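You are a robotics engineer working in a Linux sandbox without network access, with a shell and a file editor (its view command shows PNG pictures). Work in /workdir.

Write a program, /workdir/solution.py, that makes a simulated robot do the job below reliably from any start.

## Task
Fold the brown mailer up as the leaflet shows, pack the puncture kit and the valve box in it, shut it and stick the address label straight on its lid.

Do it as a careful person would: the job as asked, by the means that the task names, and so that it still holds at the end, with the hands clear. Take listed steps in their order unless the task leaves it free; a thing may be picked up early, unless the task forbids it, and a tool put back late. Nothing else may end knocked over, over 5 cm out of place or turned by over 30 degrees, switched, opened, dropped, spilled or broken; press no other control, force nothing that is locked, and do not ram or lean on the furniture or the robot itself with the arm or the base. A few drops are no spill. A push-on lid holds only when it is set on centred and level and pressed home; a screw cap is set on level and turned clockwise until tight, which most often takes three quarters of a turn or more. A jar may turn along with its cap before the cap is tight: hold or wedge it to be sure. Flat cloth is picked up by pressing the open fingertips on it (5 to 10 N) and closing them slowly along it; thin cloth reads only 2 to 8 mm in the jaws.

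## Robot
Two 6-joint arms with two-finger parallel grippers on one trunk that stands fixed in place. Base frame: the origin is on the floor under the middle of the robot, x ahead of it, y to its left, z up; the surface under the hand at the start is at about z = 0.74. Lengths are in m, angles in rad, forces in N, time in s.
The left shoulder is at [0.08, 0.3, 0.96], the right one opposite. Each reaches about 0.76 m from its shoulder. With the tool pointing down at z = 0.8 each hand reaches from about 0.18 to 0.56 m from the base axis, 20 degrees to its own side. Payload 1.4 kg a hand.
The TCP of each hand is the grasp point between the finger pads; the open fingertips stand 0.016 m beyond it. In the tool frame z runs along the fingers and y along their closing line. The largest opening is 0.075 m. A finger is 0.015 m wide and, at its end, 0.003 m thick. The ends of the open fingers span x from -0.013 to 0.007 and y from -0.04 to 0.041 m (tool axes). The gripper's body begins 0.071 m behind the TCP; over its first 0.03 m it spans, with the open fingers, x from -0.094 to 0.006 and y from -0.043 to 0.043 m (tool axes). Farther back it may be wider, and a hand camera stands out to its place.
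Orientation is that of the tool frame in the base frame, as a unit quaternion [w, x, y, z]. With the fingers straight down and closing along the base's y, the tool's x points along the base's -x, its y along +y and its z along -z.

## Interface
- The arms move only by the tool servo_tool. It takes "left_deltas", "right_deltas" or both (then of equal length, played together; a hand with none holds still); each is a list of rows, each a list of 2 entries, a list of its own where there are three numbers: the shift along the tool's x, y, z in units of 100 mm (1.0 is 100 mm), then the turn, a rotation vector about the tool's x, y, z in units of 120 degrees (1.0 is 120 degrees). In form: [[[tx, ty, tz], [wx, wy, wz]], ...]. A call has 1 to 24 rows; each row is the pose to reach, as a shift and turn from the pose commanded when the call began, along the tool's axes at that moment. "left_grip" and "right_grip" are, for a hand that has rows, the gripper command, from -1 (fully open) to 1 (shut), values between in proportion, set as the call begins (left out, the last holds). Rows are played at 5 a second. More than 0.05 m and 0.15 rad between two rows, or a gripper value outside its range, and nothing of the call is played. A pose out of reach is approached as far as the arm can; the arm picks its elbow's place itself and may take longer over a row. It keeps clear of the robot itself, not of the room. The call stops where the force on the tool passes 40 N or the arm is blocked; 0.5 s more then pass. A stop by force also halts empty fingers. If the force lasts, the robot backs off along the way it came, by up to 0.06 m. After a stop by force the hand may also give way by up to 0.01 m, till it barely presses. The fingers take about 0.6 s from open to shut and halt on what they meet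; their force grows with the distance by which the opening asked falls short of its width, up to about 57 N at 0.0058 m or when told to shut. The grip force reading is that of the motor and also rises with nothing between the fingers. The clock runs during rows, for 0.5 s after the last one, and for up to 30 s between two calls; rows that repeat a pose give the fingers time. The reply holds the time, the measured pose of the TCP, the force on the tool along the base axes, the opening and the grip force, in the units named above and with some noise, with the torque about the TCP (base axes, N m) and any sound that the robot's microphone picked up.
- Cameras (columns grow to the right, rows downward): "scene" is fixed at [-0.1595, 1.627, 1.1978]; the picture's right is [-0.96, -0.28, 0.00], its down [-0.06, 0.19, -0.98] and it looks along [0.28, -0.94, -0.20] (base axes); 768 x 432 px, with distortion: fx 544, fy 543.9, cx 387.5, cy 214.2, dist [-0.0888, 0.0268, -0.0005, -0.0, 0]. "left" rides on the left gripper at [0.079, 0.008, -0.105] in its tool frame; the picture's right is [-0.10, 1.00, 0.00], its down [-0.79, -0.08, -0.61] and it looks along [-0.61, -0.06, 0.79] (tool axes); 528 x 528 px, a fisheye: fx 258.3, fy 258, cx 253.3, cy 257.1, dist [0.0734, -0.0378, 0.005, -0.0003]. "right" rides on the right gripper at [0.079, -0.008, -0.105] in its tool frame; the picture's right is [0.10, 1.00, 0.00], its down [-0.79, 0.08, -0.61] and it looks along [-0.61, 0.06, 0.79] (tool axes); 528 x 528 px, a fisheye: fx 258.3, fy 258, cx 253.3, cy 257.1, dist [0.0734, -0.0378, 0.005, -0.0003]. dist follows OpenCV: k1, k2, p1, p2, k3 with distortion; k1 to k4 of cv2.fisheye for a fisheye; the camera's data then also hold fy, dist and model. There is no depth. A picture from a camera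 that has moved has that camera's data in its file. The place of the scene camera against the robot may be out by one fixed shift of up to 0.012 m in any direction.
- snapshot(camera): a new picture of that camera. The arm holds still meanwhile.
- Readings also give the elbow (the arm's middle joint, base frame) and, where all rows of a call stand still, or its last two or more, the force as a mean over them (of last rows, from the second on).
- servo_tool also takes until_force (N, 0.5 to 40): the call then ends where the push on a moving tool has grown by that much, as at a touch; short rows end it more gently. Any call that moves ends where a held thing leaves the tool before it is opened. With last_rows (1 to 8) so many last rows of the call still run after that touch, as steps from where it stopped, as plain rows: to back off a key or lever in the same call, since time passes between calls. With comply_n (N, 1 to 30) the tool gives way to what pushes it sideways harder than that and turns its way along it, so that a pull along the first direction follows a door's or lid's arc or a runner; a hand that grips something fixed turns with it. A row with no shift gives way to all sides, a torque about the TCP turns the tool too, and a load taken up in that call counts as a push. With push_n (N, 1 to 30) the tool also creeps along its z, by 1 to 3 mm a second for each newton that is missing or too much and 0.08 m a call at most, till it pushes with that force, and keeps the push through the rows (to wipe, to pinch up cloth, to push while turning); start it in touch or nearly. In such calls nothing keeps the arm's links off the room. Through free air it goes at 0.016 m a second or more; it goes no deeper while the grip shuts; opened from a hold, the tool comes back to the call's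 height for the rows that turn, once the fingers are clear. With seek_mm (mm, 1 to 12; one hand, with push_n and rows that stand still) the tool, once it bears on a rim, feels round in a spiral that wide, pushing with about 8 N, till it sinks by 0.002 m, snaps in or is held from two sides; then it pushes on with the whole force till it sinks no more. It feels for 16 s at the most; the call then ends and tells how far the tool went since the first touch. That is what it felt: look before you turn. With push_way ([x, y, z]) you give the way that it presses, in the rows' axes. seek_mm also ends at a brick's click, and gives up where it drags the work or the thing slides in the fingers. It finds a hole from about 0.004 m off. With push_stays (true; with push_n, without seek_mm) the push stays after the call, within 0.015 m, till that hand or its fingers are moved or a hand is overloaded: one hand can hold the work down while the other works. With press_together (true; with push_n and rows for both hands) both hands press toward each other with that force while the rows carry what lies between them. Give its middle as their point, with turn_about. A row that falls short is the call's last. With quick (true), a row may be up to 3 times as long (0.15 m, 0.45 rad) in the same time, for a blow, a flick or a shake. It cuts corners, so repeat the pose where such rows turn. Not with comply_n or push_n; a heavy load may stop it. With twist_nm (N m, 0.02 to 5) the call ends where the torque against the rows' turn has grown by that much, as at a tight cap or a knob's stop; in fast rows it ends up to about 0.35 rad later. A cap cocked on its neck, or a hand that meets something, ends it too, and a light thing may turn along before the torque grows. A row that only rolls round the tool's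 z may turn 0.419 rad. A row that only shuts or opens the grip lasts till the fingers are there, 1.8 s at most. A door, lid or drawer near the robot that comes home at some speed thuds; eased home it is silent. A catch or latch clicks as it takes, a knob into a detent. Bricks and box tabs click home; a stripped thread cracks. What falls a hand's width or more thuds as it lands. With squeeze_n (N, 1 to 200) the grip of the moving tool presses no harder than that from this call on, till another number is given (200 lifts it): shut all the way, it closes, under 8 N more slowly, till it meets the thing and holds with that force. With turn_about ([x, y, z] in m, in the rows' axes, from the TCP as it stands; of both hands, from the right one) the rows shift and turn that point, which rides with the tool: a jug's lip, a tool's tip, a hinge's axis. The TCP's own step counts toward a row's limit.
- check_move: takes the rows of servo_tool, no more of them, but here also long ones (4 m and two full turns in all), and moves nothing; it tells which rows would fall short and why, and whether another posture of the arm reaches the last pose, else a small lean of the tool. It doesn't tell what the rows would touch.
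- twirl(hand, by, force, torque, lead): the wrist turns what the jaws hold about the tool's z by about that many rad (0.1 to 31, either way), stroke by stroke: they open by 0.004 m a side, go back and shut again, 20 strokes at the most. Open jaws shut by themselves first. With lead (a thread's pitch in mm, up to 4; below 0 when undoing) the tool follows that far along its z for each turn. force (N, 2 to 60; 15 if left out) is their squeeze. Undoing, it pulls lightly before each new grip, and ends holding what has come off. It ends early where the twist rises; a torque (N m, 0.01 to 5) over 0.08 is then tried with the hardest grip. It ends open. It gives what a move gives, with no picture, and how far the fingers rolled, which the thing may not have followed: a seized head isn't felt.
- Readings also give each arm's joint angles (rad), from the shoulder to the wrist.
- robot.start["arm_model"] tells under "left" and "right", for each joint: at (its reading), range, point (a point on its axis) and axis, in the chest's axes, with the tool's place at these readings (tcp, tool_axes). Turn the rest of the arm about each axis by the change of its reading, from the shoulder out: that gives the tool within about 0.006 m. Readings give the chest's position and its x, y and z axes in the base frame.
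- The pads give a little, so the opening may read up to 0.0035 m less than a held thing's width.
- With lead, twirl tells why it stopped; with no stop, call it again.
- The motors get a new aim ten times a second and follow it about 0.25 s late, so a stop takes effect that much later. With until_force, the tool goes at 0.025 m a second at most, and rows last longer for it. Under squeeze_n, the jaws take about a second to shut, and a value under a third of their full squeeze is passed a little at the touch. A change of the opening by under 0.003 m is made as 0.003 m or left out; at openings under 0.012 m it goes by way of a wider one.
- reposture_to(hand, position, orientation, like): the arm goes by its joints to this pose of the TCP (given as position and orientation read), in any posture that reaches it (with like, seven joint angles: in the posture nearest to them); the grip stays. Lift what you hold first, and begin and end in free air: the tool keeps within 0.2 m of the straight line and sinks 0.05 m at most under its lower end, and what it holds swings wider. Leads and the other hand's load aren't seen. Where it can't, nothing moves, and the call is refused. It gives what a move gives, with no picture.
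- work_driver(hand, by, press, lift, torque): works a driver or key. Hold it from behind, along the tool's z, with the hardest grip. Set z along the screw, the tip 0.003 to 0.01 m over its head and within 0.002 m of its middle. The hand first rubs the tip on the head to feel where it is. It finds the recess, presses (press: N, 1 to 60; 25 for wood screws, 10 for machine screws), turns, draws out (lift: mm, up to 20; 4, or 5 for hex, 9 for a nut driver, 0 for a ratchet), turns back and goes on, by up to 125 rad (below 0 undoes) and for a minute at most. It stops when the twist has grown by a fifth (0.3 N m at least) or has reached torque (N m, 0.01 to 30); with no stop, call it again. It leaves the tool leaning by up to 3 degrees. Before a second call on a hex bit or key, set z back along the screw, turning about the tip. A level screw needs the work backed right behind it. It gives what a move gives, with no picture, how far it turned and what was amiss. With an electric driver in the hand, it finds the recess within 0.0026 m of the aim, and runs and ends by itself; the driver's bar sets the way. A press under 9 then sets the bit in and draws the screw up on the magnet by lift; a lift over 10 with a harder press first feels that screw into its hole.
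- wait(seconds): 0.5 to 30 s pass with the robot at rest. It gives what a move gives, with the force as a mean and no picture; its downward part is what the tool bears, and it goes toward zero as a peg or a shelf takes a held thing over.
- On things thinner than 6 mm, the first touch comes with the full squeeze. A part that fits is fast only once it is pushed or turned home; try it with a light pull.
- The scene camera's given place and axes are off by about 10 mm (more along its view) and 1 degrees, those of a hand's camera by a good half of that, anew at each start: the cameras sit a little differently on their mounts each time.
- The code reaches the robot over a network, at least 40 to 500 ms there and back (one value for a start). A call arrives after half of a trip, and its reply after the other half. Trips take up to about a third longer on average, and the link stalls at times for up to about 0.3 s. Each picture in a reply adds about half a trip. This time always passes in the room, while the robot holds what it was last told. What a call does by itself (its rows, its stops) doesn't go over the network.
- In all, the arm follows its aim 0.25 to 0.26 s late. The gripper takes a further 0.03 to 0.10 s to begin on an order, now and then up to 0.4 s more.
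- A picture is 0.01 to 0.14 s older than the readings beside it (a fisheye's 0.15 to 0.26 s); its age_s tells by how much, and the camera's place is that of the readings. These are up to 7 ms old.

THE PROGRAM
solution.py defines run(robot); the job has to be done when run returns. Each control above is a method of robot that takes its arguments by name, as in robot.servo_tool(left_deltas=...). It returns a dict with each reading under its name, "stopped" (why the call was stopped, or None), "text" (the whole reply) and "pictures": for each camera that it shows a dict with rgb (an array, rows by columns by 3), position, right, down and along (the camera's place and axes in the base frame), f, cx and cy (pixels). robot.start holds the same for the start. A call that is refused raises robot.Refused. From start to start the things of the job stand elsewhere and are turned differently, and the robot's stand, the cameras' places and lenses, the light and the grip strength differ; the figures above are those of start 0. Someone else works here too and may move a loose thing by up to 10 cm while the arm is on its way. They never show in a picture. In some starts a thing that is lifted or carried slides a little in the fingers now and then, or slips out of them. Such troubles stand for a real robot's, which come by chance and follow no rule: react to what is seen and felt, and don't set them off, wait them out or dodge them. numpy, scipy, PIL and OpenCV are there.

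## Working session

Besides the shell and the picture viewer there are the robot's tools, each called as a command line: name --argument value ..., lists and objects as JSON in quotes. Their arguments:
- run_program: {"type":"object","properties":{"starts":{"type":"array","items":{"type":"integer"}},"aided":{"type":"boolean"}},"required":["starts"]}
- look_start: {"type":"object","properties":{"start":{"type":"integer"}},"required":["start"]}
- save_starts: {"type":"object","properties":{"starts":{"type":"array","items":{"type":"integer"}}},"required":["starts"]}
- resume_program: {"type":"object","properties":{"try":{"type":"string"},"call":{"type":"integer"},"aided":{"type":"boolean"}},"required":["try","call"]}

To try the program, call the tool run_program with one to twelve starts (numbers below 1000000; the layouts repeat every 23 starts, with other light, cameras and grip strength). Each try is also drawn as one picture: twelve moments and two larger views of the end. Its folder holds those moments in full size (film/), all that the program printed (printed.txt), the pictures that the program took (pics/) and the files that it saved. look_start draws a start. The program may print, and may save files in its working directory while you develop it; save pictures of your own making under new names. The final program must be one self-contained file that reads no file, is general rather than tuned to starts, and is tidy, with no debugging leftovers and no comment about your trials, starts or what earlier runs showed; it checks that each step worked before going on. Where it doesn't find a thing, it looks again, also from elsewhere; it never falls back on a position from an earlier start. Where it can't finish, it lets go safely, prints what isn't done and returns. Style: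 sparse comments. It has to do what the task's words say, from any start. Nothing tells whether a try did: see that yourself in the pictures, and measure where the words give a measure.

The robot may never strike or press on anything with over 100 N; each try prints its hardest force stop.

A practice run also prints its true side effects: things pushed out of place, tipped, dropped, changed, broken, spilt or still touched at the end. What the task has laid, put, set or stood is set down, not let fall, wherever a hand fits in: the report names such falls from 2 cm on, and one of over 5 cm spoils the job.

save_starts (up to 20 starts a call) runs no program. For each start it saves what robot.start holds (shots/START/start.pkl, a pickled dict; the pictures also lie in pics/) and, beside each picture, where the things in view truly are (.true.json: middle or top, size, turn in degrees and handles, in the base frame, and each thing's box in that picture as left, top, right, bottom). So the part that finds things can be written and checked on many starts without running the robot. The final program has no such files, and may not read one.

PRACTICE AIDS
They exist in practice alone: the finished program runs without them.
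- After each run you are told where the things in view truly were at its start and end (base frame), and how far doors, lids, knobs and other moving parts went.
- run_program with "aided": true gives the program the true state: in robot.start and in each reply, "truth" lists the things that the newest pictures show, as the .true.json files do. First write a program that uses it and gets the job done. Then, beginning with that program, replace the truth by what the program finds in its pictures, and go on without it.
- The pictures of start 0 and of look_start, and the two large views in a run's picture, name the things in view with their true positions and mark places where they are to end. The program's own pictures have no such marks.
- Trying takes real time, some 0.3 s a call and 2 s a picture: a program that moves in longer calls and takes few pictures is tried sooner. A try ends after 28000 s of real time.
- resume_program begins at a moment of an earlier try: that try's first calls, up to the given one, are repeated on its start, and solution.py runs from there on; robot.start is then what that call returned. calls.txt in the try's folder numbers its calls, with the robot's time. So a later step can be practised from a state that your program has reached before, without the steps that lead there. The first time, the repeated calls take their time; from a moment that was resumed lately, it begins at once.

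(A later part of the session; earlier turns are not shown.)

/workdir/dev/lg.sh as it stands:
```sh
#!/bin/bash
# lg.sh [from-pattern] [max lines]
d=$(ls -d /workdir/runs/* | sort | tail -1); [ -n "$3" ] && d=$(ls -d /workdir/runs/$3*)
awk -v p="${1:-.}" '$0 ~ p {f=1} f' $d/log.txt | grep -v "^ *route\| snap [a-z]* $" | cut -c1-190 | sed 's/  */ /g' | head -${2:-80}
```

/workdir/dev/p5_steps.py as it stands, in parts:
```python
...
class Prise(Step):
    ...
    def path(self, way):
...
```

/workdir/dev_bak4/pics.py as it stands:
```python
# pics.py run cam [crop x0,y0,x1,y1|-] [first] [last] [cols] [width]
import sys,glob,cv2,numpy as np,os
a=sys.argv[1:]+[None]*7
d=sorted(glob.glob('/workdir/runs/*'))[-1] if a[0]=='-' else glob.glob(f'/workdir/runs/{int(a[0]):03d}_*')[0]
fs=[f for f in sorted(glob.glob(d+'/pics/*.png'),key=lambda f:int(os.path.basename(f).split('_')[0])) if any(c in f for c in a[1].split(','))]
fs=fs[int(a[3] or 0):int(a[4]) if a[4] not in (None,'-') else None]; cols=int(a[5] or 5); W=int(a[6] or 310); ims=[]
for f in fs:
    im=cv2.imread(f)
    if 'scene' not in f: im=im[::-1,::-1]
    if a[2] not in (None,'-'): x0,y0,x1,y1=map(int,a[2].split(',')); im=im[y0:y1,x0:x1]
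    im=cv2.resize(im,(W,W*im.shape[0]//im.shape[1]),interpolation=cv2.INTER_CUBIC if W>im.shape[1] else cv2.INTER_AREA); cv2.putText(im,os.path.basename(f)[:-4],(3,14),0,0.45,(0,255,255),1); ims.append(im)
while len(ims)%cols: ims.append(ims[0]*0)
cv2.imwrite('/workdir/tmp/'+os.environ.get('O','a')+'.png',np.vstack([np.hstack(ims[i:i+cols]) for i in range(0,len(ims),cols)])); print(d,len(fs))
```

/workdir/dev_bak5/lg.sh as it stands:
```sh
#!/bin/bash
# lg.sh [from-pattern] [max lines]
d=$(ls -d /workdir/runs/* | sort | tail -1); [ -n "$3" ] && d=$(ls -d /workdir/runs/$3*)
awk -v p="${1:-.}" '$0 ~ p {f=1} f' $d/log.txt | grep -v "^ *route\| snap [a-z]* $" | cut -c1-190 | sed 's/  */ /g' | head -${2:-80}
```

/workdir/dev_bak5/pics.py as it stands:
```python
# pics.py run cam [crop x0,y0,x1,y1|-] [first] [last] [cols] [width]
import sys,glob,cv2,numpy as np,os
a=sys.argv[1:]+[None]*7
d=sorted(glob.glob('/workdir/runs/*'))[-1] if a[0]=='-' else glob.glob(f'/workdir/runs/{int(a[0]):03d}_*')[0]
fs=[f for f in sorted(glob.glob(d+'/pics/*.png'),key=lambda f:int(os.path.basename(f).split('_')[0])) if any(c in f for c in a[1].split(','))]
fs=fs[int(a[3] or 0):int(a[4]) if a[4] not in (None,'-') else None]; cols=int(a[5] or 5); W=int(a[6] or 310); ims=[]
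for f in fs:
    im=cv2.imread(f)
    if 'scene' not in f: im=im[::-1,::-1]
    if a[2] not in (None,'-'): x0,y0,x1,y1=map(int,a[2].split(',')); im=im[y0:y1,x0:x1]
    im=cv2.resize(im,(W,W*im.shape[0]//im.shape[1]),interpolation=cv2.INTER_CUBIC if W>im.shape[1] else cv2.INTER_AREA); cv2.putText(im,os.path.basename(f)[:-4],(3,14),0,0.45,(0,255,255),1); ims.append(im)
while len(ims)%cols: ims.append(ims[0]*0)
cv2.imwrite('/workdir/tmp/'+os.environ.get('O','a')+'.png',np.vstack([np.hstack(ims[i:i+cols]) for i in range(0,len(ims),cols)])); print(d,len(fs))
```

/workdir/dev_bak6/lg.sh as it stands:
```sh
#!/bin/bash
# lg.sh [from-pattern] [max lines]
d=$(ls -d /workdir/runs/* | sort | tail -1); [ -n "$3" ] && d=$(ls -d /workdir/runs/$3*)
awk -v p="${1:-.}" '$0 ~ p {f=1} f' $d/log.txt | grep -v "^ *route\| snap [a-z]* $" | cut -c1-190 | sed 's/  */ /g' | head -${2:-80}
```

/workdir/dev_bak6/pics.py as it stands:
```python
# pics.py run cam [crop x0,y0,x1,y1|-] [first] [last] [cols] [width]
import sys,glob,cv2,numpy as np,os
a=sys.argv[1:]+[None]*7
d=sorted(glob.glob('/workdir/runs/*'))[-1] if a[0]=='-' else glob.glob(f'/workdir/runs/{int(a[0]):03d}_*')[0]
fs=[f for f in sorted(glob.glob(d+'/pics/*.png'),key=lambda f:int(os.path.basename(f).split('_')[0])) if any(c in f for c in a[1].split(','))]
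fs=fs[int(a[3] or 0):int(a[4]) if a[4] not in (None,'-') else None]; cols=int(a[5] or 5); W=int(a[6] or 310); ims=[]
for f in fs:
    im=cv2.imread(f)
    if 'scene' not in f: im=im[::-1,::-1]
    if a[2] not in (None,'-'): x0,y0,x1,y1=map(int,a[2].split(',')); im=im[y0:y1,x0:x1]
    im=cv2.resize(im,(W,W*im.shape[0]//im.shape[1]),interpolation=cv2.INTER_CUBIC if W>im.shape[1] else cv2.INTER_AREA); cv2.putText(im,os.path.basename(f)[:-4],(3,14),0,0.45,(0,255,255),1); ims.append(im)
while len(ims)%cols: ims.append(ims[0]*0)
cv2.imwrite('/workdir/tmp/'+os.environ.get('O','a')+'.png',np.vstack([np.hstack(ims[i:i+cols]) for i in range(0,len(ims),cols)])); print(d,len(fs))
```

```bash
cd /workdir/runs/069_start5; grep "PLAN\|SEEN\|SNAG\|!!\|MARK\|amiss" log.txt | cut -c1-230 | sed 's/  */ /g'
```

```text
PLAN Roll inner_r 21.2 right [1, -15, 30] seat [(-25, -88), 1, -45]
 !! None ['heard: click, click']
 !! stopped in row 3 (right hand): the held thing left the tool; the commanded pose is now the measured one ['stopped in row 3 (right hand): the held thing left the tool; the commanded pose is now the measured one']
 amiss [] 0.9226361031518625
 SEEN 0.92 [421. 159.5 -92. ] {'front': 89, 'lid': -4, 'outer_r': 88, 'top_r': 90, 'inner_r': 90, 'front_ear_l': 94, 'back_ear_l': 87} off [-1. 4.5] -0.0 {'back': (92, 89), 'lid': (-4, 0), 'top_r': (90, 81), 'inner_r': (90, 98
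MARK m19 496
PLAN Seat top_r 25.3 left (0, 8, 10) seat 
 amiss [] 0.9733727810650887
 SEEN 0.97 [421.1 158.6 -91.8] {} off [-0.9 3.6] 0.2 {'lid': (-3, 0), 'top_r': (88, 93), 'inner_r': (91, 86)} clicks 2
MARK m20 509
PLAN Roll inner_l 20.6 left [-1, 5, 30] seat [(25, -88), -1, 30]
 !! None ['heard: click, click']
 amiss [] 0.9380530973451328
 SEEN 0.94 [412.9 156. -92.4] {'inner_r': 89, 'wing_r': -3, 'outer_l': 90, 'top_l': 90, 'inner_l': 90, 'wing_l': 0} off [-2.1 3. ] 0.6 {'top_r': (90, 93), 'inner_r': (89, 87), 'wing_r': (-3, 0), 'top_l': (90, 82), 'inner_l': (9
MARK m21 560
PLAN Seat top_l 26.2 left (180, -8, -20) seat 
 amiss [] 0.9867424242424242
 SEEN 0.99 [412.9 156.7 -92.2] {'top_r': 97} off [-3.1 3.7] 0.8 {'top_r': (97, 93), 'inner_r': (91, 87), 'top_l': (90, 82), 'inner_l': (90, 98)} clicks 4
MARK m22 575
PLAN Pack puncture kit 25.0 left (0, 30, -12) seat 
 amiss [] 0.9882352941176471
 SEEN 0.99 [414.5 158.9 -92.4] {'top_r': 89, 'top_l': 85, 'inner_l': 93} off [-2.5 4.9] 0.6 {'top_r': (89, 93), 'inner_r': (92, 87), 'top_l': (85, 82), 'inner_l': (93, 98)} clicks 4
MARK m23 603
PLAN Pack valve box 26.3 left (0, 35, 0) seat 
 amiss ['inner_l'] 0.9360730593607306
 amiss ['inner_l'] 0.9360730593607306
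 SEEN 0.94 [415.6 157.2 -92.5] {'top_r': 87, 'top_l': 80, 'inner_l': 98} off [-1.4 3.2] 0.5 {'top_r': (87, 93), 'inner_r': (93, 87)} clicks 4
MARK m24 628
PLAN Wing wing_r 21.5 right 180/40/-30 180/40/-30 180/40/-30 180/40/-30 seat [(45, 250), -1, 45]
 amiss [] 0.9649122807017544
 SEEN 0.96 [417.4 155.9 -93.3] {'inner_r': 104, 'wing_r': 87, 'top_l': 71, 'inner_l': 106} off [-0.6 3.9] 0.7 {'top_r': (85, 93), 'inner_r': (104, 87), 'top_l': (71, 82)} clicks 4
MARK m25 661
PLAN Carry 30.0 [417.4 155.9 -93.3] [360. 25. -90.] 20 20
 amiss ['inner_l'] 0.9767441860465116
 amiss ['inner_l'] 0.9757085020242915
 SEEN 0.98 [358.2 25.6 -90.4] {'top_r': 80, 'inner_r': 107, 'top_l': 68, 'inner_l': 110} off [-1.8 2.6] 0.6 {'front_ear_r': (94, 90), 'top_r': (80, 93), 'inner_r': (107, 87), 'top_l': (68, 82)} clicks 4
MARK m26 677
PLAN Wing wing_l 24.3 left 0/40/30 0/40/30 0/40/30 0/40/30 seat [(-25, 250), 1, -45]
 amiss ['inner_r', 'inner_l'] 0.9290953545232273
 amiss ['inner_r', 'inner_l'] 0.9290953545232273
 SEEN 0.93 [355.9 24.7 -90.5] {'top_r': 64, 'inner_r': 114, 'wing_r': 86, 'top_l': 57, 'inner_l': 119, 'wing_l': 93} off [-1.1 2.7] 0.5 {'top_r': (64, 93), 'top_l': (57, 82), 'inner_l': (119, 98)} clicks 4
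MARK m27 710
PLAN Carry 30.0 [355.9 24.7 -90.5] [405. 25. -97.5] 10 10
 amiss [] 0.9611451942740287
 SEEN 0.96 [400.9 27.1 -98.2] {'outer_r': 88, 'top_r': 72, 'inner_r': 116, 'wing_r': 89, 'top_l': 46, 'inner_l': 128, 'wing_l': 96} off [-2.1 4.1] 0.8 {'front_ear_r': (94, 90), 'top_r': (72, 93), 'inner_r': (116, 87), 'top_l': 
MARK m28 727
PLAN Crease tuck 25.4 right [(0, 256), 1, -40] seat 
 amiss ['front_ear_l'] 0.9666666666666667
 amiss ['front_ear_l'] 0.9685767097966729
 SEEN 0.97 [401.3 26.1 -98.4] {'tuck': 50, 'top_r': 50, 'inner_r': 122, 'front_ear_l': 95, 'top_l': 40, 'inner_l': 135} off [-1.7 2.1] 0.6 {'outer_r': (86, 90), 'top_r': (50, 93), 'inner_r': (122, 87), 'front_ear_l': (95, 90), 
MARK m29 750
PLAN Carry 24.3 [401.3 26.1 -98.4] [360. 25. -75.] 14 14
 amiss [] 0.9531615925058547
 SEEN 0.95 [359.8 25.6 -75.4] {'tuck': 53, 'inner_r': 127, 'top_l': 38} off [-1.2 4.6] 0.6 {'outer_r': (87, 90), 'top_r': (51, 93), 'inner_r': (127, 87), 'top_l': (38, 82), 'inner_l': (136, 98)} clicks 4
MARK m30 768
PLAN Shut lid 17.9 right [-1, -40, 40] seat [-55. 68. 25.] (0, 40, -45)
 !! stopped in row 12 (right hand): the held thing left the tool; the commanded pose is now the measured one ['stopped in row 12 (right hand): the held thing left the tool; the commanded pose is now the measured one']
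 amiss [] 0.9334975369458128
 SEEN 0.93 [329.6 8.3 -65.2] {'lid': 27, 'tuck': 58, 'outer_r': 90, 'top_r': 32, 'inner_r': 119, 'outer_l': 87, 'top_l': 50, 'inner_l': 138} off [-2.4 1.3] 0.8 {'front_ear_r': (94, 90), 'top_r': (32, 92), 'inner_r': (119, 87),
MARK m31 804
PLAN Carry -11.1 [329.6 8.3 -65.2] [357.8 69.8 -61.3] 11 33
SNAG Snag the mailer can't be shifted
 amiss [] 0.9156626506024096
 SEEN 0.92 [329. 8.2 -65.5] {'front_ear_r': 87, 'top_r': 19, 'wing_r': 90, 'top_l': 30, 'inner_l': 144} off [-3. 1.2] 0.5 {'front_ear_r': (87, 90), 'top_r': (19, 92), 'front_ear_l': (95, 90), 'top_l': (30, 82), 'inner_l': (1
MARK m32 815
PLAN Carry -11.9 [329. 8.2 -65.5] [357.4 69.7 -61.4] 11 33
SNAG Snag the mailer can't be shifted
 amiss [] 0.9251824817518248
 SEEN 0.93 [330.7 9.9 -65.4] {'top_r': 14, 'inner_r': 104, 'top_l': 25, 'inner_l': 148} off [-1.3 2.9] 0.6 {'top_r': (14, 92), 'inner_r': (104, 87), 'top_l': (25, 82), 'inner_l': (148, 98)} clicks 4
MARK m33 824
PLAN Carry -11.3 [330.7 9.9 -65.4] [358.6 70.9 -61.4] 11 33
SNAG Snag the mailer can't be shifted
 amiss [] 0.9190871369294605
 SEEN 0.92 [329.7 8.6 -65.5] {'top_l': 23, 'inner_l': 151, 'wing_l': 93} off [-2.3 1.6] 0.5 {'top_r': (13, 92), 'front_ear_l': (95, 90), 'top_l': (23, 82), 'inner_l': (151, 98)} clicks 4
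MARK m34 833
PLAN Carry -12.9 [329.7 8.6 -65.5] [357.9 70. -61.4] 11 33
SNAG Snag the mailer can't be shifted
 amiss [] 0.9649595687331537
 SEEN 0.96 [331.3 10.1 -65.3] {'top_r': 21, 'wing_r': 86, 'outer_l': 93, 'inner_l': 149} off [-0.7 3.1] 0.7 {'front_ear_r': (85, 90), 'top_r': (21, 92), 'inner_r': (104, 87), 'front_ear_l': (95, 90), 'top_l': (23, 82)} clicks 4
MARK m35 842
PLAN Carry -16.0 [331.3 10.1 -65.3] [420. 205. -52.5] 32 32
SNAG Snag the mailer can't be shifted
 amiss [] 0.945054945054945
 SEEN 0.95 [330.4 10.5 -65.4] {'inner_r': 97, 'outer_l': 91, 'top_l': 21, 'inner_l': 152} off [-1.6 3.5] 0.6 {'front_ear_r': (87, 90), 'top_r': (22, 92), 'inner_r': (97, 87), 'top_l': (21, 82), 'inner_l': (152, 98), 'wing_l': (
MARK m36 851
PLAN Carry -11.4 [330.4 10.5 -65.4] [359.3 73.2 -61.2] 11 32
SNAG Snag the mailer can't be shifted
 amiss [] 0.95
 SEEN 0.95 [328.8 12.8 -65.4] {'front_ear_r': 83, 'top_r': 14, 'inner_r': 95, 'wing_r': 84, 'outer_l': 93, 'inner_l': 155} off [-3.2 5.8] 0.6 {'front_ear_r': (83, 90), 'top_r': (14, 92), 'inner_r': (95, 87), 'wing_r': (84, 88),
MARK m37 860
PLAN Carry -14.3 [328.8 12.8 -65.4] [372.9 105.8 -59.2] 16 32
SNAG Snag the mailer can't be shifted
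 amiss [] 0.9440298507462687
 SEEN 0.94 [330.5 10.4 -65.2] {'front_ear_r': 87, 'back_ear_r': 86, 'top_r': 22, 'wing_r': 88, 'outer_l': 90, 'top_l': 16} off [-1.5 3.4] 0.8 {'front_ear_r': (87, 90), 'top_r': (22, 92), 'inner_r': (96, 87), 'top_l': (16, 82), 
MARK m38 869
PLAN Carry -11.0 [330.5 10.4 -65.2] [359.4 73.2 -61.1] 11 32
SNAG Snag the mailer can't be shifted
 amiss [] 0.9716312056737588
 SEEN 0.97 [329.1 12.9 -65.3] {'front_ear_r': 84, 'outer_r': 86, 'top_r': 31, 'inner_r': 100, 'wing_r': 84, 'outer_l': 93, 'inner_l': 158} off [-2.9 5.9] 0.7 {'front_ear_r': (84, 90), 'outer_r': (86, 90), 'top_r': (31, 92), 'in
MARK m39 878
PLAN Roll inner_r -115.4 right [-1, -15, -10] seat [(45, -88), -1, -30]
```

```bash
cd /workdir/dev; ./lg.sh "PLAN Shut" 48 069; grep -n "def set_off" -A22 p3_room.py; ls ../runs/069_start5/pics | tail -42 | head -30
```

```text
PLAN Shut lid 17.9 right [-1, -40, 40] seat [-55. 68. 25.] (0, 40, -45)
769 r [ 331.2 -176.9 228.8] e [ 0.1 2.2 -1.2] F [-1. -3. -2.] g 40.3/0 
770 l [-150.6 -40.5 160.3] e [ -95.6 -118.4 135.3] F [ 0. -2. 1.] g 0.0/39 w[ 7.9 6.2 -12.1] 
771 l [-55. 77.2 25.5] e [ 0. -0.7 0.5] F [ 2. 5. -1.] g 0.0/40 
 fit 0.81 [95] off [-2.8 3.9] 0.7 {'top_r': (51, 93), 'inner_r': (127, 87), 'outer_l': (92, 90), 'top_l': (38, 82), 'inner_l': (135, 98)}
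773 l [-55.9 75.3 21.5] e [-0.9 -2.5 -3.5] F [-0. 2. -1.] g 0.0/39 
774 l [-56. 79.7 23.9] e [-1. 1.9 -1.1] F [-1. -0. -1.] g 0.0/39 
775 l [-55.9 67.4 24.8] e [-0.9 -0.4 -0.2] F [ 2. 5. -2.] g 0.0/40 mailer=(360, 21, 741, -75, 0) kit=(365, -8, 751, -166, 0) box=(352, 51, 751, 14, 0)
776 r [-44.3 73.2 214.5] e [0.3 1.6 1.1] F [ 1. -0. 0.] g 48.2/0 mailer=(360, 20, 741, -75, 0)
 fit 1.00 [96] off [-0.6 2.6] 0.4 {'top_r': (51, 93), 'inner_r': (127, 87), 'outer_l': (92, 90), 'top_l': (38, 82)}
778 r [-44.9 71.9 214. ] e [-0.3 0.3 0.6] F [ 1. -5. -1.] g 48.2/0 
779 r [-43.7 64.8 202.4] e [ 0.9 1.9 -0. ] F [-1. 5. 2.] g 48.2/0 tuck=51 lid=0
780 r [-45.3 29.8 181.9] e [-0.7 2.9 -0.6] F [-1. 5. 2.] g 48.2/0 tuck=65 back=91 lid=14
781 r [-45.7 7.8 163.6] e [-1.1 3.7 3.6] F [-0. 2. 4.] g 48.4/0 tuck=78 lid=24
782 r [-45.4 -2.1 143.3] e [-0.8 2.1 3.1] F [-1. 1. 4.] g 48.4/0 tuck=101
783 r [-46.2 -0.8 127.4] e [-1.6 6.9 5.3] F [ 0. -1. 4.] g 48.4/0 w[ 1.7 0.9 -0.1] tuck=118 lid=27
784 r [-47.1 6.6 120.5] e [-2.5 22. 13.2] F [-1. 2. 3.] g 48.1/2 w[ 4.9 1.9 -0.5] kit=(364, -8, 751, -166, 0) tuck=120 lid=21
785 r [-47.7 3. 111.8] e [-3.1 26.5 19. ] F [-0. 1. 3.] g 47.9/1 w[ 5.9 1.7 -0.4] mailer=(359, 20, 741, -75, 0) kit=(364, -8, 751, -165, 0) tuck=115 lid=26
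786 r [-48.1 -2.9 102.8] e [-3.5 25.8 22.6] F [-0. 1. 3.] g 47.9/1 w[ 6.1 1.7 -0.7] tuck=117 lid=34
787 r [-50.3 0. 95.2] e [-5.7 31.4 28. ] F [1. 1. 5.] g 48.2/3 w[ 7.8 2.2 -1. ] kit=(364, -8, 751, -166, 0) lid=35 tuck=112
788 r [-51.7 16. 112.5] e [-7.1 48. 33.2] F [ 1. -1. 10.] g 48.4/4 w[12.3 1.8 -1. ] kit=(364, -8, 751, -165, 0) lid=15 tuck=110
790 r [-52.6 11.4 112. ] e [-8. 43.4 32.8] F [ 2. -3. 11.] g 71.6/1 w[11. 2.1 -0.8] mailer=(359, 20, 747, -75, 5) kit=(365, -8, 756, -165, 5) lid=20 tuck=86 back=90
791 r [-54.8 0.8 97.3] e [-10.2 47.3 36.7] F [ 5. -0. 18.] g 73.1/8 w[12.1 3. -0.9] mailer=(363, 19, 754, -71, 12) kit=(371, -8, 764, -162, 12) lid=48 tuck=70
793 r [-45. -33.7 115.7] e [-0.4 12.8 -4.9] F [ 0. 1. -0.] g 71.6/1 w[ 3.2 0.2 -0.1] mailer=(339, 9, 741, -67, 0) kit=(346, -19, 751, -158, 0) tuck=59 lid=27 back=91
 !! stopped in row 12 (right hand): the held thing left the tool; the commanded pose is now the measured one ['stopped in row 12 (right hand): the held thing left the tool; the commanded p
794 l [-56.6 67.5 24.9] e [ 0.3 -0.4 -0.1] F [ 0. 1. -1.] g 0.0/40 
794 r [-44.3 -42.4 120.7] e [0.3 4.2 0.1] F [ 0. -1. -1.] g 71.5/0 w[ 1.4 -0.4 -0.2] mailer=(332, 7, 741, -66, 0) kit=(340, -21, 751, -157, 0)
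795 r [182.1 -61.5 192.8] e [-143.7 120.9 -37.2] F [-0. 2. 0.] g 71.5/0 w[18.7 14. 56.1] kit=(340, -22, 751, -156, 0) lid=26
796 r [ 326.1 -180.7 229.8] e [ 0.2 1.6 -0.2] F [-1. 2. 1.] g 71.5/0 
798 l [-54.9 82.6 27.7] e [0.1 2.7 2.7] F [ 0. 1. -0.] g 0.0/39 
799 l [-136. 39.2 175. ] e [-0. 0.5 1. ] F [1. 1. 0.] g 0.0/39 
800 snap left box=(318, 35, 751, 24, 0)
801 r [193.5 -86.7 216. ] e [212. 15.8 2.7] F [ 1. -1. -1.] g 71.5/0 w[ -9.8 3.6 -71.4] 
802 r [ -18.2 -103.1 211.3] e [ 0.2 -0.6 -1.9] F [ 2. -2. -2.] g 71.5/0 
 amiss [] 0.9334975369458128
 SEEN 0.93 [329.6 8.3 -65.2] {'lid': 27, 'tuck': 58, 'outer_r': 90, 'top_r': 32, 'inner_r': 119, 'outer_l': 87, 'top_l': 50, 'inner_l': 138} off [-2.4 1.3] 0.8 {'front_ear_r': (94, 90), 
MARK m31 804
 try [420. 40. -90.] lack 53.2
 try [420. 160. -90.] lack 42.3
 try [465. 175. -60.] lack 86.5
 try [375. 265. -67.5] lack 41.2
 try [345. 10. -90.] lack 47.4
 try [405. 25. -67.5] lack 57.2
 try [375. 70. -82.5] lack 45.5
 try [450. -5. -82.5] lack 48.7
 try [ 405. 10. -105.] lack 38.9
 try [345. 145. -90.] lack 42.7
 try [405. 130. -60.] lack 58.6
141:    def set_off(self, view, hide=True):
142-        """Mark where the view has bare table behind the mailer, and what other things may hide."""
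143-        view.backdrop = np.zeros_like(view.clear)
144-        cv2.fillPoly(view.backdrop, [np.int32(view.project(self.table.outline(0.015)))], 1)
145-        for name, block in [("shelf", SHELF), *self.blocks.items()]:
146-            view.paint(view.clear if hide and name in ("shelf", "feeder") else view.backdrop, block.frame())
147-        return view
148-
149-    def other(self, arm):
150-        return self.body.arms[arm.side > 0]
151-
152-    def standing(self, arm):
153-        return balls(arm.side, np.array([inverse(arm.side, *pose) for pose in (arm.aim, arm.command)]), arm.gap)
154-
155-    def free(self, centres):
156-        """Room between the balls and everything but the mailer, the other arm and, for fingers, the table."""
157-        room = SHELF.distance(centres) - SHELF_MARGIN
158-        room[..., FINGERS:] = np.minimum(room, centres[..., 2] - TABLE)[..., FINGERS:]
159-        room[..., 0] = np.minimum(room[..., 0], self.on_table(centres[..., 0, :]) + 0.02 + 10 * np.maximum(centres[..., 0, 2] - TABLE - 8 * MM, 0))
160-        for block in self.blocks.values():
161-            room = np.minimum(room, block.distance(centres))
162-        return (room - RADII).min(-1)
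163-
882_left.json
882_left.png
884_right.json
884_right.png
885_scene.json
885_scene.png
891_left.json
891_left.png
893_right.json
893_right.png
894_scene.json
894_scene.png
900_left.json
900_left.png
902_right.json
902_right.png
903_scene.json
903_scene.png
909_left.json
909_left.png
911_right.json
911_right.png
912_scene.json
912_scene.png
918_left.json
918_left.png
920_right.json
920_right.png
921_scene.json
921_scene.png
```

```bash
cd /workdir/runs/069_start5; ls pics | grep png | sed -n '/^7[89]\|^8[0-4]/p' | tr '\n' ' '; cat /workdir/dev/pics.py; grep -n "wing" log.txt | grep -v "fit\|SEEN\|PLAN" | cut -c1-150 | sed 's/  */ /g' | sed 's/ e \[[^]]*\]//'
```

```text
785_left.png 787_right.png 788_scene.png 792_right.png 808_right.png 810_left.png 811_scene.png 816_left.png 826_left.png 828_right.png 829_scene.png 833_left.png 838_right.png # pics.py run[_startK] cams crop|- firstcall lastcall cols width
import sys,glob,cv2,numpy as np,os
a=sys.argv[1:]+[None]*7
r=a[0].split('_')
d=sorted(glob.glob('/workdir/runs/*'))[-1] if a[0]=='-' else glob.glob(f'/workdir/runs/{int(r[0]):03d}_'+(f'start{r[1]}' if len(r)>1 else '*'))[0]
num=lambda f:int(os.path.basename(f).split('_')[0])
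fs=[f for f in sorted(glob.glob(d+'/pics/*.png'),key=num) if any(c in os.path.basename(f) for c in a[1].split(','))]
fs=fs[int(a[3] or 0):int(a[4]) if a[4] not in (None,'-') else None]; cols=int(a[5] or 5); W=int(a[6] or 310); ims=[]
for f in fs:
    im=cv2.imread(f)
    if 'scene' not in f: im=im[::-1,::-1]
    if a[2] not in (None,'-'): x0,y0,x1,y1=map(int,a[2].split(',')); im=im[y0:y1,x0:x1]
    im=cv2.resize(im,(W,W*im.shape[0]//im.shape[1]),interpolation=cv2.INTER_CUBIC if W>im.shape[1] else cv2.INTER_AREA); cv2.putText(im,os.path.basename(f)[:-4],(3,14),0,0.45,(0,255,255),1); ims.append(im)
while len(ims)%cols: ims.append(ims[0]*0)
cv2.imwrite('/workdir/tmp/'+os.environ.get('O','a')+'.png',np.vstack([np.hstack(ims[i:i+cols]) for i in range(0,len(ims),cols)])); print(d,len(fs))
292:642 r [107. 64.5 145. ] F [-1. 4. 0.] g 0.0/35 mailer=(417, 154, 741, -93, 0) tuck=-3 wing_r=11 lid=1
294:643 r [105.8 53.9 145.9] F [-0. 5. 0.] g 0.0/34 w[ 1.3 -0.2 -1.2] mailer=(417, 155, 741, -94, 0) kit=(413, 127, 751, 176, 0) bo
296:644 r [ 92.9 37.3 146.2] F [-0. 4. 0.] g 0.0/34 mailer=(417, 156, 741, -94, 0) box=(419, 187, 751, -5, 0) wing_r=57
298:645 r [ 76.7 27.1 146.7] F [ 5. -2. 0.] g 0.0/34 mailer=(417, 156, 742, -94, 0) tuck=-3 wing_r=91 lid=0
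300:646 r [ 61.1 29.1 152.9] F [ 4. -2. 1.] g 0.0/35 w[1.1 1.2 0.3] tuck=-1 wing_r=113 lid=-1
302:647 r [ 47.9 35.5 155.7] F [ 6. -4. 0.] g 0.0/35 w[1.4 1.6 0.1] mailer=(417, 155, 742, -94, 1) kit=(413, 127, 752, 176, 1) bo
304:648 r [ 41.5 41.9 147.2] F [ 3. -3. -0.] g 0.0/34 mailer=(417, 155, 742, -93, 1) tuck=1 wing_r=147
308:651 r [ 93.3 32.8 142.6] F [-3. 2. -1.] g 0.0/35 kit=(413, 127, 751, 176, 0) box=(419, 187, 751, -4, 0) wing_r=88
370:690 l [-105.7 77.4 145.4] F [-2. 3. 1.] g 0.0/39 wing_l=1
371:691 l [-106.6 65.2 148. ] F [0. 4. 0.] g 0.0/39 mailer=(359, 22, 741, -90, 0) box=(359, 53, 751, -1, 0) tuck=-3 wing_l=11 lid=
373:692 l [-105.5 55. 150.1] F [-3. 4. 0.] g 0.0/39 w[1.7 0.4 0.7] mailer=(358, 21, 741, -90, 0) kit=(356, -7, 751, 180, 0) b
375:693 l [-99.2 43. 150.2] F [-4. 3. 2.] g 0.0/39 w[1.5 0.7 1.5] mailer=(358, 21, 742, -90, 0) wing_l=41
377:694 l [-74.7 28.6 150.4] F [-3. 1. 0.] g 0.0/39 tuck=-3 wing_l=101 lid=1
379:695 l [-58.5 27.9 151. ] F [-3. -2. 1.] g 0.0/39 w[ 0.6 -1. -1.7] mailer=(357, 22, 742, -90, 0) kit=(355, -7, 751, 179, 0) t
381:696 l [-46.3 35.3 151.8] F [-2. -3. -0.] g 0.0/39 w[ 1.2 -1. -1.3] box=(357, 53, 751, -1, 0) tuck=0 wing_l=143 lid=-1
383:697 l [-41.4 43.9 148.3] F [-3. -4. 0.] g 0.0/39 mailer=(357, 22, 742, -91, 0) kit=(354, -6, 751, 179, 0) box=(357, 53, 751, -2
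387:700 l [-91.6 39. 147.9] F [-0. -2. 0.] g 0.0/39 tuck=1 wing_l=94
```

```bash
cd /workdir/dev; python3 - <<'EOF'
import cv2,numpy as np,glob
d='/workdir/runs/069_start5/pics/'
import os
fs=sorted(glob.glob(d+'*scene.png'))
print([os.path.basename(f)[:3] for f in fs])
ims=[cv2.resize(cv2.imread(d+n+'_scene.png')[150:330,260:500],None,fx=3,fy=3,interpolation=cv2.INTER_CUBIC) for n in ('811','829')]
h=[cv2.resize(cv2.imread(d+n+'.png')[::-1,::-1],(480,480)) for n in ('808_right','810_left','816_left')]
cv2.imwrite('/workdir/tmp/a.png',np.vstack([np.hstack(ims),np.hstack(h)]))
EOF
```

```text
['501', '556', '569', '621', '636', '664', '689', '722', '738', '771', '788', '811', '829', '850', '865', '876', '885', '894', '903', '912', '921', '930', '939']
```

View /workdir/tmp/a.png

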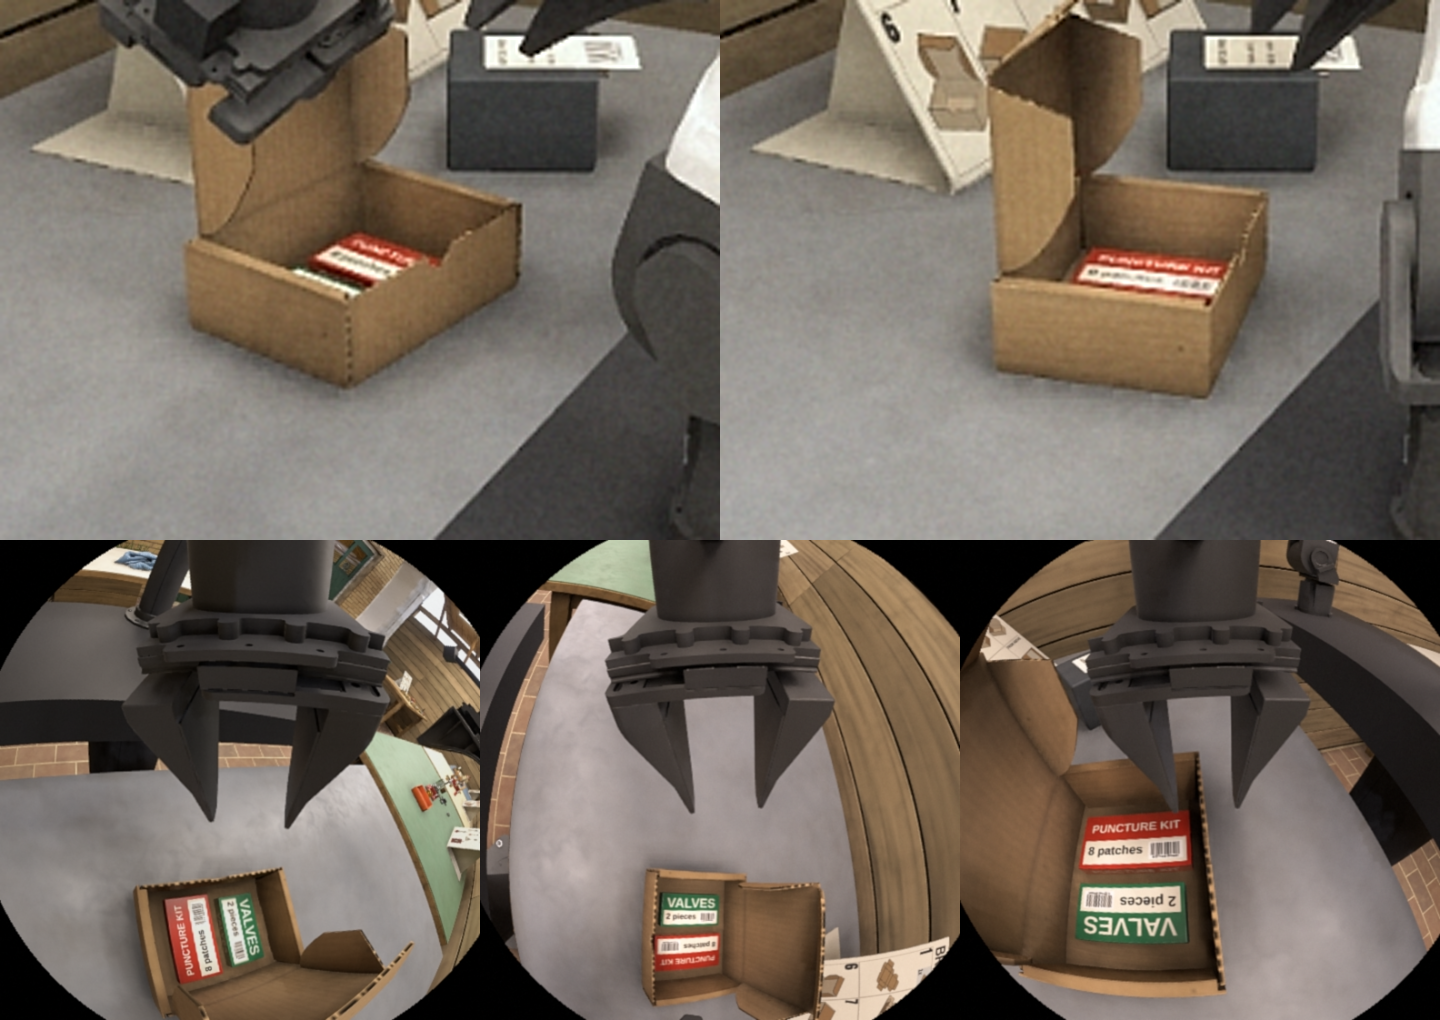

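```bash
cd /workdir/dev; python3 - <<'EOF'
import cv2,numpy as np,glob
d='/workdir/runs/069_start5/pics/'
ims=[cv2.resize(cv2.imread(d+n+'_scene.png')[130:310,260:500],None,fx=3,fy=3,interpolation=cv2.INTER_CUBIC) for n in ('850','865')]
cv2.imwrite('/workdir/tmp/a.png',np.hstack(ims))
EOF
grep -n "^OUTLINES\|^PANELS\|wing" p2_eyes.py | head -20; sed -n '/^PARTS\|^PANELS/,/^class Shape/p' p2_eyes.py | head -50
```

```text
129:        "wing": ("lid", 72, [(72, 120), (82, 124), (94, 132.3), (106.8, 149), (117.8, 170), (118, 213), (72, 229.3)]),
138:PANELS = blank_panels()
144:OUTLINES = [np.array(PANELS[name][3]) * MM for name in NAMES]
250:        swing = np.cross(self.axis[None], points[:, None] - self.pivot[None])
251:        return np.concatenate([np.broadcast_to(np.eye(3)[:2], (len(points), 2, 3)), swing * MOVES_WITH[panels][..., None],
252:                               -swing[:, [INDEX["back"]]]], 1)
PANELS = blank_panels()
NAMES = list(PANELS)
# The state is x, y, yaw, the crease angles, and how far the whole is rocked about the back crease.
INDEX = {name: k for k, name in enumerate(NAMES + ["rock"])}
STATE = 2 + len(INDEX)
PARENT = [INDEX.get(PANELS[name][0]) for name in NAMES]
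OUTLINES = [np.array(PANELS[name][3]) * MM for name in NAMES]
MOVES_WITH = np.eye(len(NAMES), dtype=bool)
for _k, _parent in enumerate(PARENT[1:], 1):
    MOVES_WITH[_k] |= MOVES_WITH[_parent]
SLOTS = [vec(x, y, 0) * MM for x in (-77.6, 77.6) for y in (-31.5, 31.5)]


def beyond_outline(k, points):
    along = unit(np.roll(OUTLINES[k], -1, 0) - OUTLINES[k])
    normal = np.c_[along[:, 1], -along[:, 0]]
    return (points @ normal.T - (OUTLINES[k] * normal).sum(1)).max(-1)


def edge_samples():
    """Points along each panel's outline, the outward way at each, and whether the card is cut there."""
    samples = []
    for k, outline in enumerate(OUTLINES):
        joined = [j for j, parent in enumerate(PARENT) if parent == k or j == PARENT[k]]
        for a, b in zip(outline, np.roll(outline, -1, 0)):
            notch = NAMES[k] == "front" and abs(a[0] + b[0]) < MM and abs(a[0]) < 20 * MM
            count = 0 if notch else int(norm(b - a) / (5 * MM))
            for point in a + (np.arange(count)[:, None] + 0.5) / max(count, 1) * (b - a):
                cut = min(beyond_outline(j, point) for j in joined) > MM
                samples.append((k, [*point, 0], unit(vec(b[1] - a[1], a[0] - b[0], 0)), cut))
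    return map(np.array, zip(*samples))


EDGE_PANEL, EDGE_POINT, EDGE_OUT, EDGE_CUT = edge_samples()
CONTOURS = [np.vstack([np.linspace((*a, 0), (*b, 0), int(norm(b - a) / 0.02) + 1, endpoint=False)
                       for a, b in zip(outline, np.roll(outline, -1, 0))]) for outline in OUTLINES]
# Visible edge points; along is a millimetre of the edge in the picture, and plain tells that the table lies behind.
Edges = namedtuple("Edges", "panel points pixels normal along plain")


class Shape:
```

View /workdir/tmp/a.png

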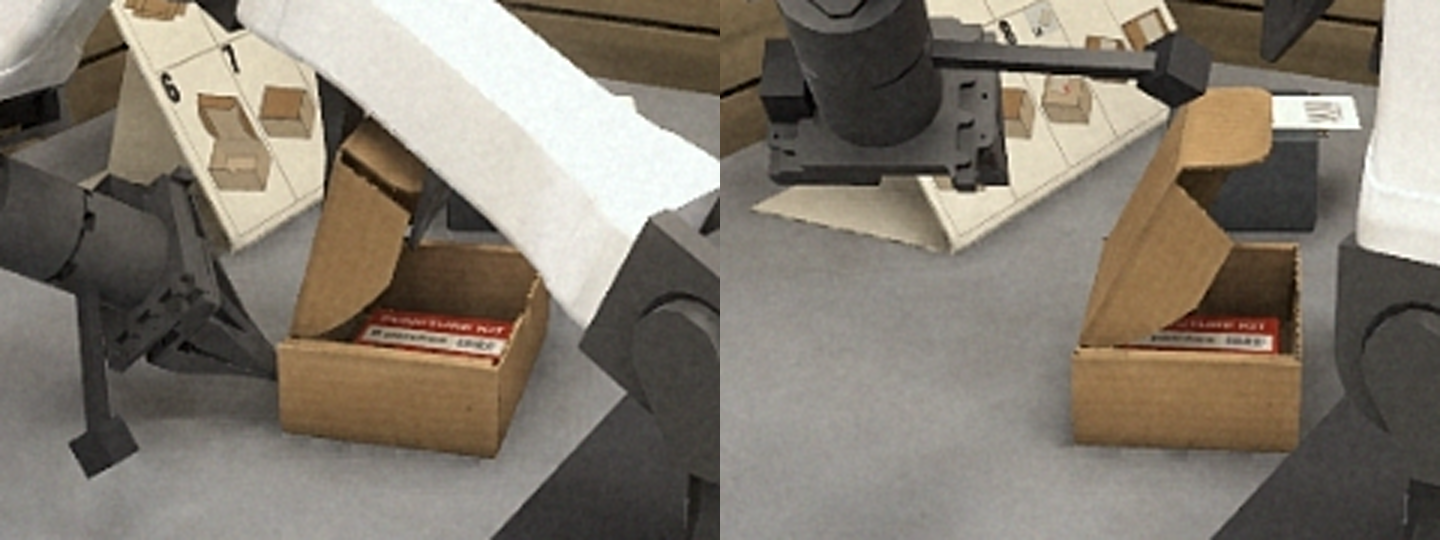

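```bash
cd /workdir/runs; for d in 05[3-9]_start13; do if grep -q "PLAN Shut" $d/log.txt; then echo == $d; awk '/PLAN Shut/{f=1} f' $d/log.txt | grep -v "snap\|route" | head -28 | cut -c1-170 | sed 's/  */ /g'; fi; done | tail -64
```

```text
(no output)
```

```bash
cd /workdir/runs; for d in 05[4-6]_start13; do echo == $d; grep "lid=" $d/log.txt | tail -22 | cut -c1-170 | sed 's/  */ /g'; done | tail -50; grep -h -i "shut" 05[4-9]*/log.txt | head
```

```text
== 054_start13
424 r [106.5 63.7 145.4] e [-1.4 2. 0.4] F [0. 5. 0.] g 0.0/45 mailer=(399, 76, 741, -86, 0) kit=(398, 54, 751, -174, 0) tuck=-7 wing_r=11 lid=2
425 r [105.6 53.2 147.6] e [3.1 6.8 2.2] F [1. 5. 0.] g 0.0/44 w[ 1.5 -0.8 -1.2] mailer=(398, 77, 741, -87, 0) kit=(397, 55, 751, -175, 0) box=(397, 116, 751, 3, 0) tuck
427 r [ 67.5 25. 148.6] e [-9.6 -4.6 2.9] F [ 4. -2. 1.] g 0.0/45 mailer=(397, 77, 742, -87, 0) kit=(397, 55, 751, -174, 0) tuck=-4 wing_r=114 lid=0
428 r [ 50.8 29.9 156.5] e [-12. -0.3 10.8] F [ 2. -4. 1.] g 0.0/44 w[1.6 1.6 1.8] mailer=(397, 76, 742, -86, 0) kit=(396, 54, 751, -174, 0) box=(396, 115, 751, 4, 0
437 l [ 22.5 67.4 186.2] e [-2.5 2.2 -3.7] F [ 1. 3. -0.] g 2.2/29 kit=(396, 54, 751, -173, 0) lid=0
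457 l [-109.7 63.7 145.3] e [-1.9 2.6 0.3] F [-2. 4. -0.] g 0.0/41 mailer=(398, 75, 742, -84, 0) kit=(398, 53, 751, -172, 0) box=(396, 114, 751, 6, 0) tuck=-2 wing
461 l [-57.1 29.4 147.7] e [ 5.8 -0.3 2. ] F [-3. -4. 0.] g 0.0/41 w[-0.1 -0.9 -1.2] box=(394, 113, 751, 6, 0) tuck=0 wing_l=130 lid=1
462 l [-48.8 38.6 148.3] e [0.7 2.3 2.8] F [-3. -3. 1.] g 0.0/41 kit=(396, 52, 751, -172, 0) wing_l=149 lid=0
466 l [-90.3 35.9 145.1] e [ 0.8 1.5 -0.5] F [ 1. -3. 0.] g 0.0/41 mailer=(396, 74, 742, -85, 0) kit=(396, 53, 751, -173, 0) box=(395, 114, 751, 5, 0) tuck=3 wing_l=1
470 r [-25.2 64.4 192.2] e [-0.2 0.2 2.2] F [-2. 3. 1.] g 2.2/30 kit=(396, 52, 751, -173, 0) box=(394, 113, 751, 5, 0) tuck=2 lid=0
== 055_start13
485 l [ 0.1 55.7 196. ] e [ 0.1 -6.1 1.1] F [1. 1. 8.] g 2.2/30 mailer=(396, 74, 742, -84, 0) tuck=13 lid=3
489 l [ 0.4 58.7 179.5] e [ 0.4 -2.8 2.4] F [-1. -1. 6.] g 2.2/29 mailer=(395, 75, 749, -86, 7) kit=(395, 54, 759, -174, 7) box=(395, 115, 758, 4, 7) tuck=89 lid=2
491 l [ 0.8 47.9 189.7] e [ 0.8 -0.8 1.6] F [ 0. -1. 2.] g 2.2/30 mailer=(394, 74, 742, -85, 0) kit=(394, 53, 751, -173, 0) box=(393, 114, 751, 5, 0) tuck=56 lid=-1
492 l [ -1.6 48.3 188. ] e [-1.6 -0.3 -0. ] F [ 1. -0. 0.] g 2.2/30 lid=-2
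493 l [ -1.6 48.3 188.2] e [-1.6 -0.4 0.1] F [-1. -0. -1.] g 40.3/0 mailer=(394, 74, 741, -85, 0) tuck=50 lid=-1
499 l [ 5.4 61. 201.5] e [-0.2 0.5 0.1] F [2. 3. 1.] g 48.5/0 tuck=52 lid=2
500 l [ 6.4 27.2 180.9] e [0.7 0.3 0.2] F [1. 2. 2.] g 48.5/0 tuck=70 lid=12 back=91
502 l [ 6.7 -8.1 153.2] e [ 1. -0.9 0. ] F [2. 2. 2.] g 48.5/0 tuck=74 lid=30
504 l [ 6.4 -24.8 127.1] e [ 0.7 -3.2 0.3] F [1. 1. 2.] g 48.5/0 tuck=80 lid=43
506 l [ 6.7 -22.7 114. ] e [ 1.1 -4.3 -1.2] F [ 1. -1. 2.] g 48.1/1 mailer=(404, 75, 741, -85, 0) kit=(404, 53, 751, -173, 0) box=(402, 115, 751, 5, 0) tuck=74 lid=52
508 l [ 5.1 -20.9 104.3] e [-0.5 -6.4 -3.3] F [1. 1. 2.] g 48.1/2 w[-1.6 -0.1 -0.3] mailer=(412, 77, 741, -85, 0) kit=(411, 55, 751, -173, 0) box=(410, 117, 751, 5, 0) t
510 l [ 5.5 -27.9 89.9] e [-0.1 -5.7 -3.7] F [2. 1. 2.] g 48.1/1 tuck=65 lid=68
512 l [ 2.6 -34.6 73.7] e [-3.1 -6.1 -4.9] F [ 1. 2. -0.] g 48.1/0 mailer=(413, 78, 741, -85, 0) kit=(412, 56, 751, -173, 0) box=(410, 118, 751, 5, 0) tuck=61 lid=77
514 l [ 3. -33.8 64.8] e [-2.7 -3.2 -0.8] F [ 0. -1. 5.] g 48.1/0 mailer=(415, 78, 741, -85, 0) kit=(413, 56, 751, -173, 0) box=(412, 118, 751, 5, 0) tuck=60 lid=81
518 l [ 5.5 -38.8 72.2] e [-0.2 6.3 -0.4] F [1. 3. 3.] g 72.2/0 w[ 1.4 -0.3 0.4] lid=82
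523 l [ 4.5 -45.8 118. ] e [-1.2 0.7 -0.8] F [-1. 0. -1.] g 72.2/0 mailer=(416, 77, 741, -85, 0) kit=(415, 55, 751, -172, 0) box=(415, 107, 751, 5, 0) lid=57 wing_l=1
== 056_start13
506 r [ 33.9 60.9 204.6] e [-1.5 0.4 1.4] F [-2. 3. 1.] g 48.5/0 lid=1
507 r [ 31.8 27.5 184.8] e [-3.6 0.5 2.3] F [-2. 4. 2.] g 48.5/0 back=91 tuck=65 lid=14
509 r [ 32.3 6.2 164.9] e [-3.1 2. 4.8] F [-1. 3. 3.] g 48.5/0 tuck=79 lid=24
510 snap scene lid=25
513 r [ 32.4 -2.5 128.4] e [-3. 5.2 6.3] F [ 1. -1. 4.] g 48.5/0 w[1.1 1.3 0.2] tuck=116 lid=28
515 r [ 32. -12. 116.5] e [-3.4 3.4 9.2] F [ 0. -1. 5.] g 48.1/3 w[0.6 1.4 0.4] mailer=(391, 75, 741, -86, 0) kit=(391, 53, 751, -174, 0) box=(391, 114, 751, 3, 0) l
517 r [ 30.4 -19.2 102.5] e [-5. 4.2 9.7] F [ 1. -0. 5.] g 48.1/4 w[1.2 1.6 0.4] mailer=(393, 76, 741, -87, 0) kit=(393, 55, 751, -175, 0) box=(393, 116, 751, 3, 0) l
519 r [ 30. -23.5 91. ] e [-5.4 5.1 10.8] F [-2. -0. 3.] g 48.1/3 w[1.7 1.7 0.8] mailer=(394, 76, 741, -87, 0) box=(394, 117, 751, 3, 0) lid=57
521 r [ 25.4 -24.8 80.8] e [-10. 6.5 13.6] F [ 0. -1. 1.] g 47.7/2 w[2.3 2.4 1.3] mailer=(397, 79, 741, -88, 0) kit=(396, 57, 751, -176, 0) box=(398, 119, 751, 2, 0
523 r [ 34.6 -33.6 74. ] e [-0.8 -1.6 -5.2] F [-1. -1. 2.] g 47.7/0 mailer=(394, 71, 741, -88, 0) kit=(393, 49, 751, -176, 0) box=(395, 112, 751, 2, 0) lid=81 tuck=97
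527 r [ 32.4 -39.6 72.5] e [-3. 6.9 11.9] F [ 4. -3. 14.] g 71.4/0 w[ 1.8 1.3 -0.6] tuck=96 lid=82
530 r [ 37.4 -46.9 118. ] e [ 2. -0.4 -2.6] F [ 0. -1. -2.] g 71.8/0 box=(398, 106, 751, 3, 0) lid=83
MARK shut 525
MARK shut 534
```

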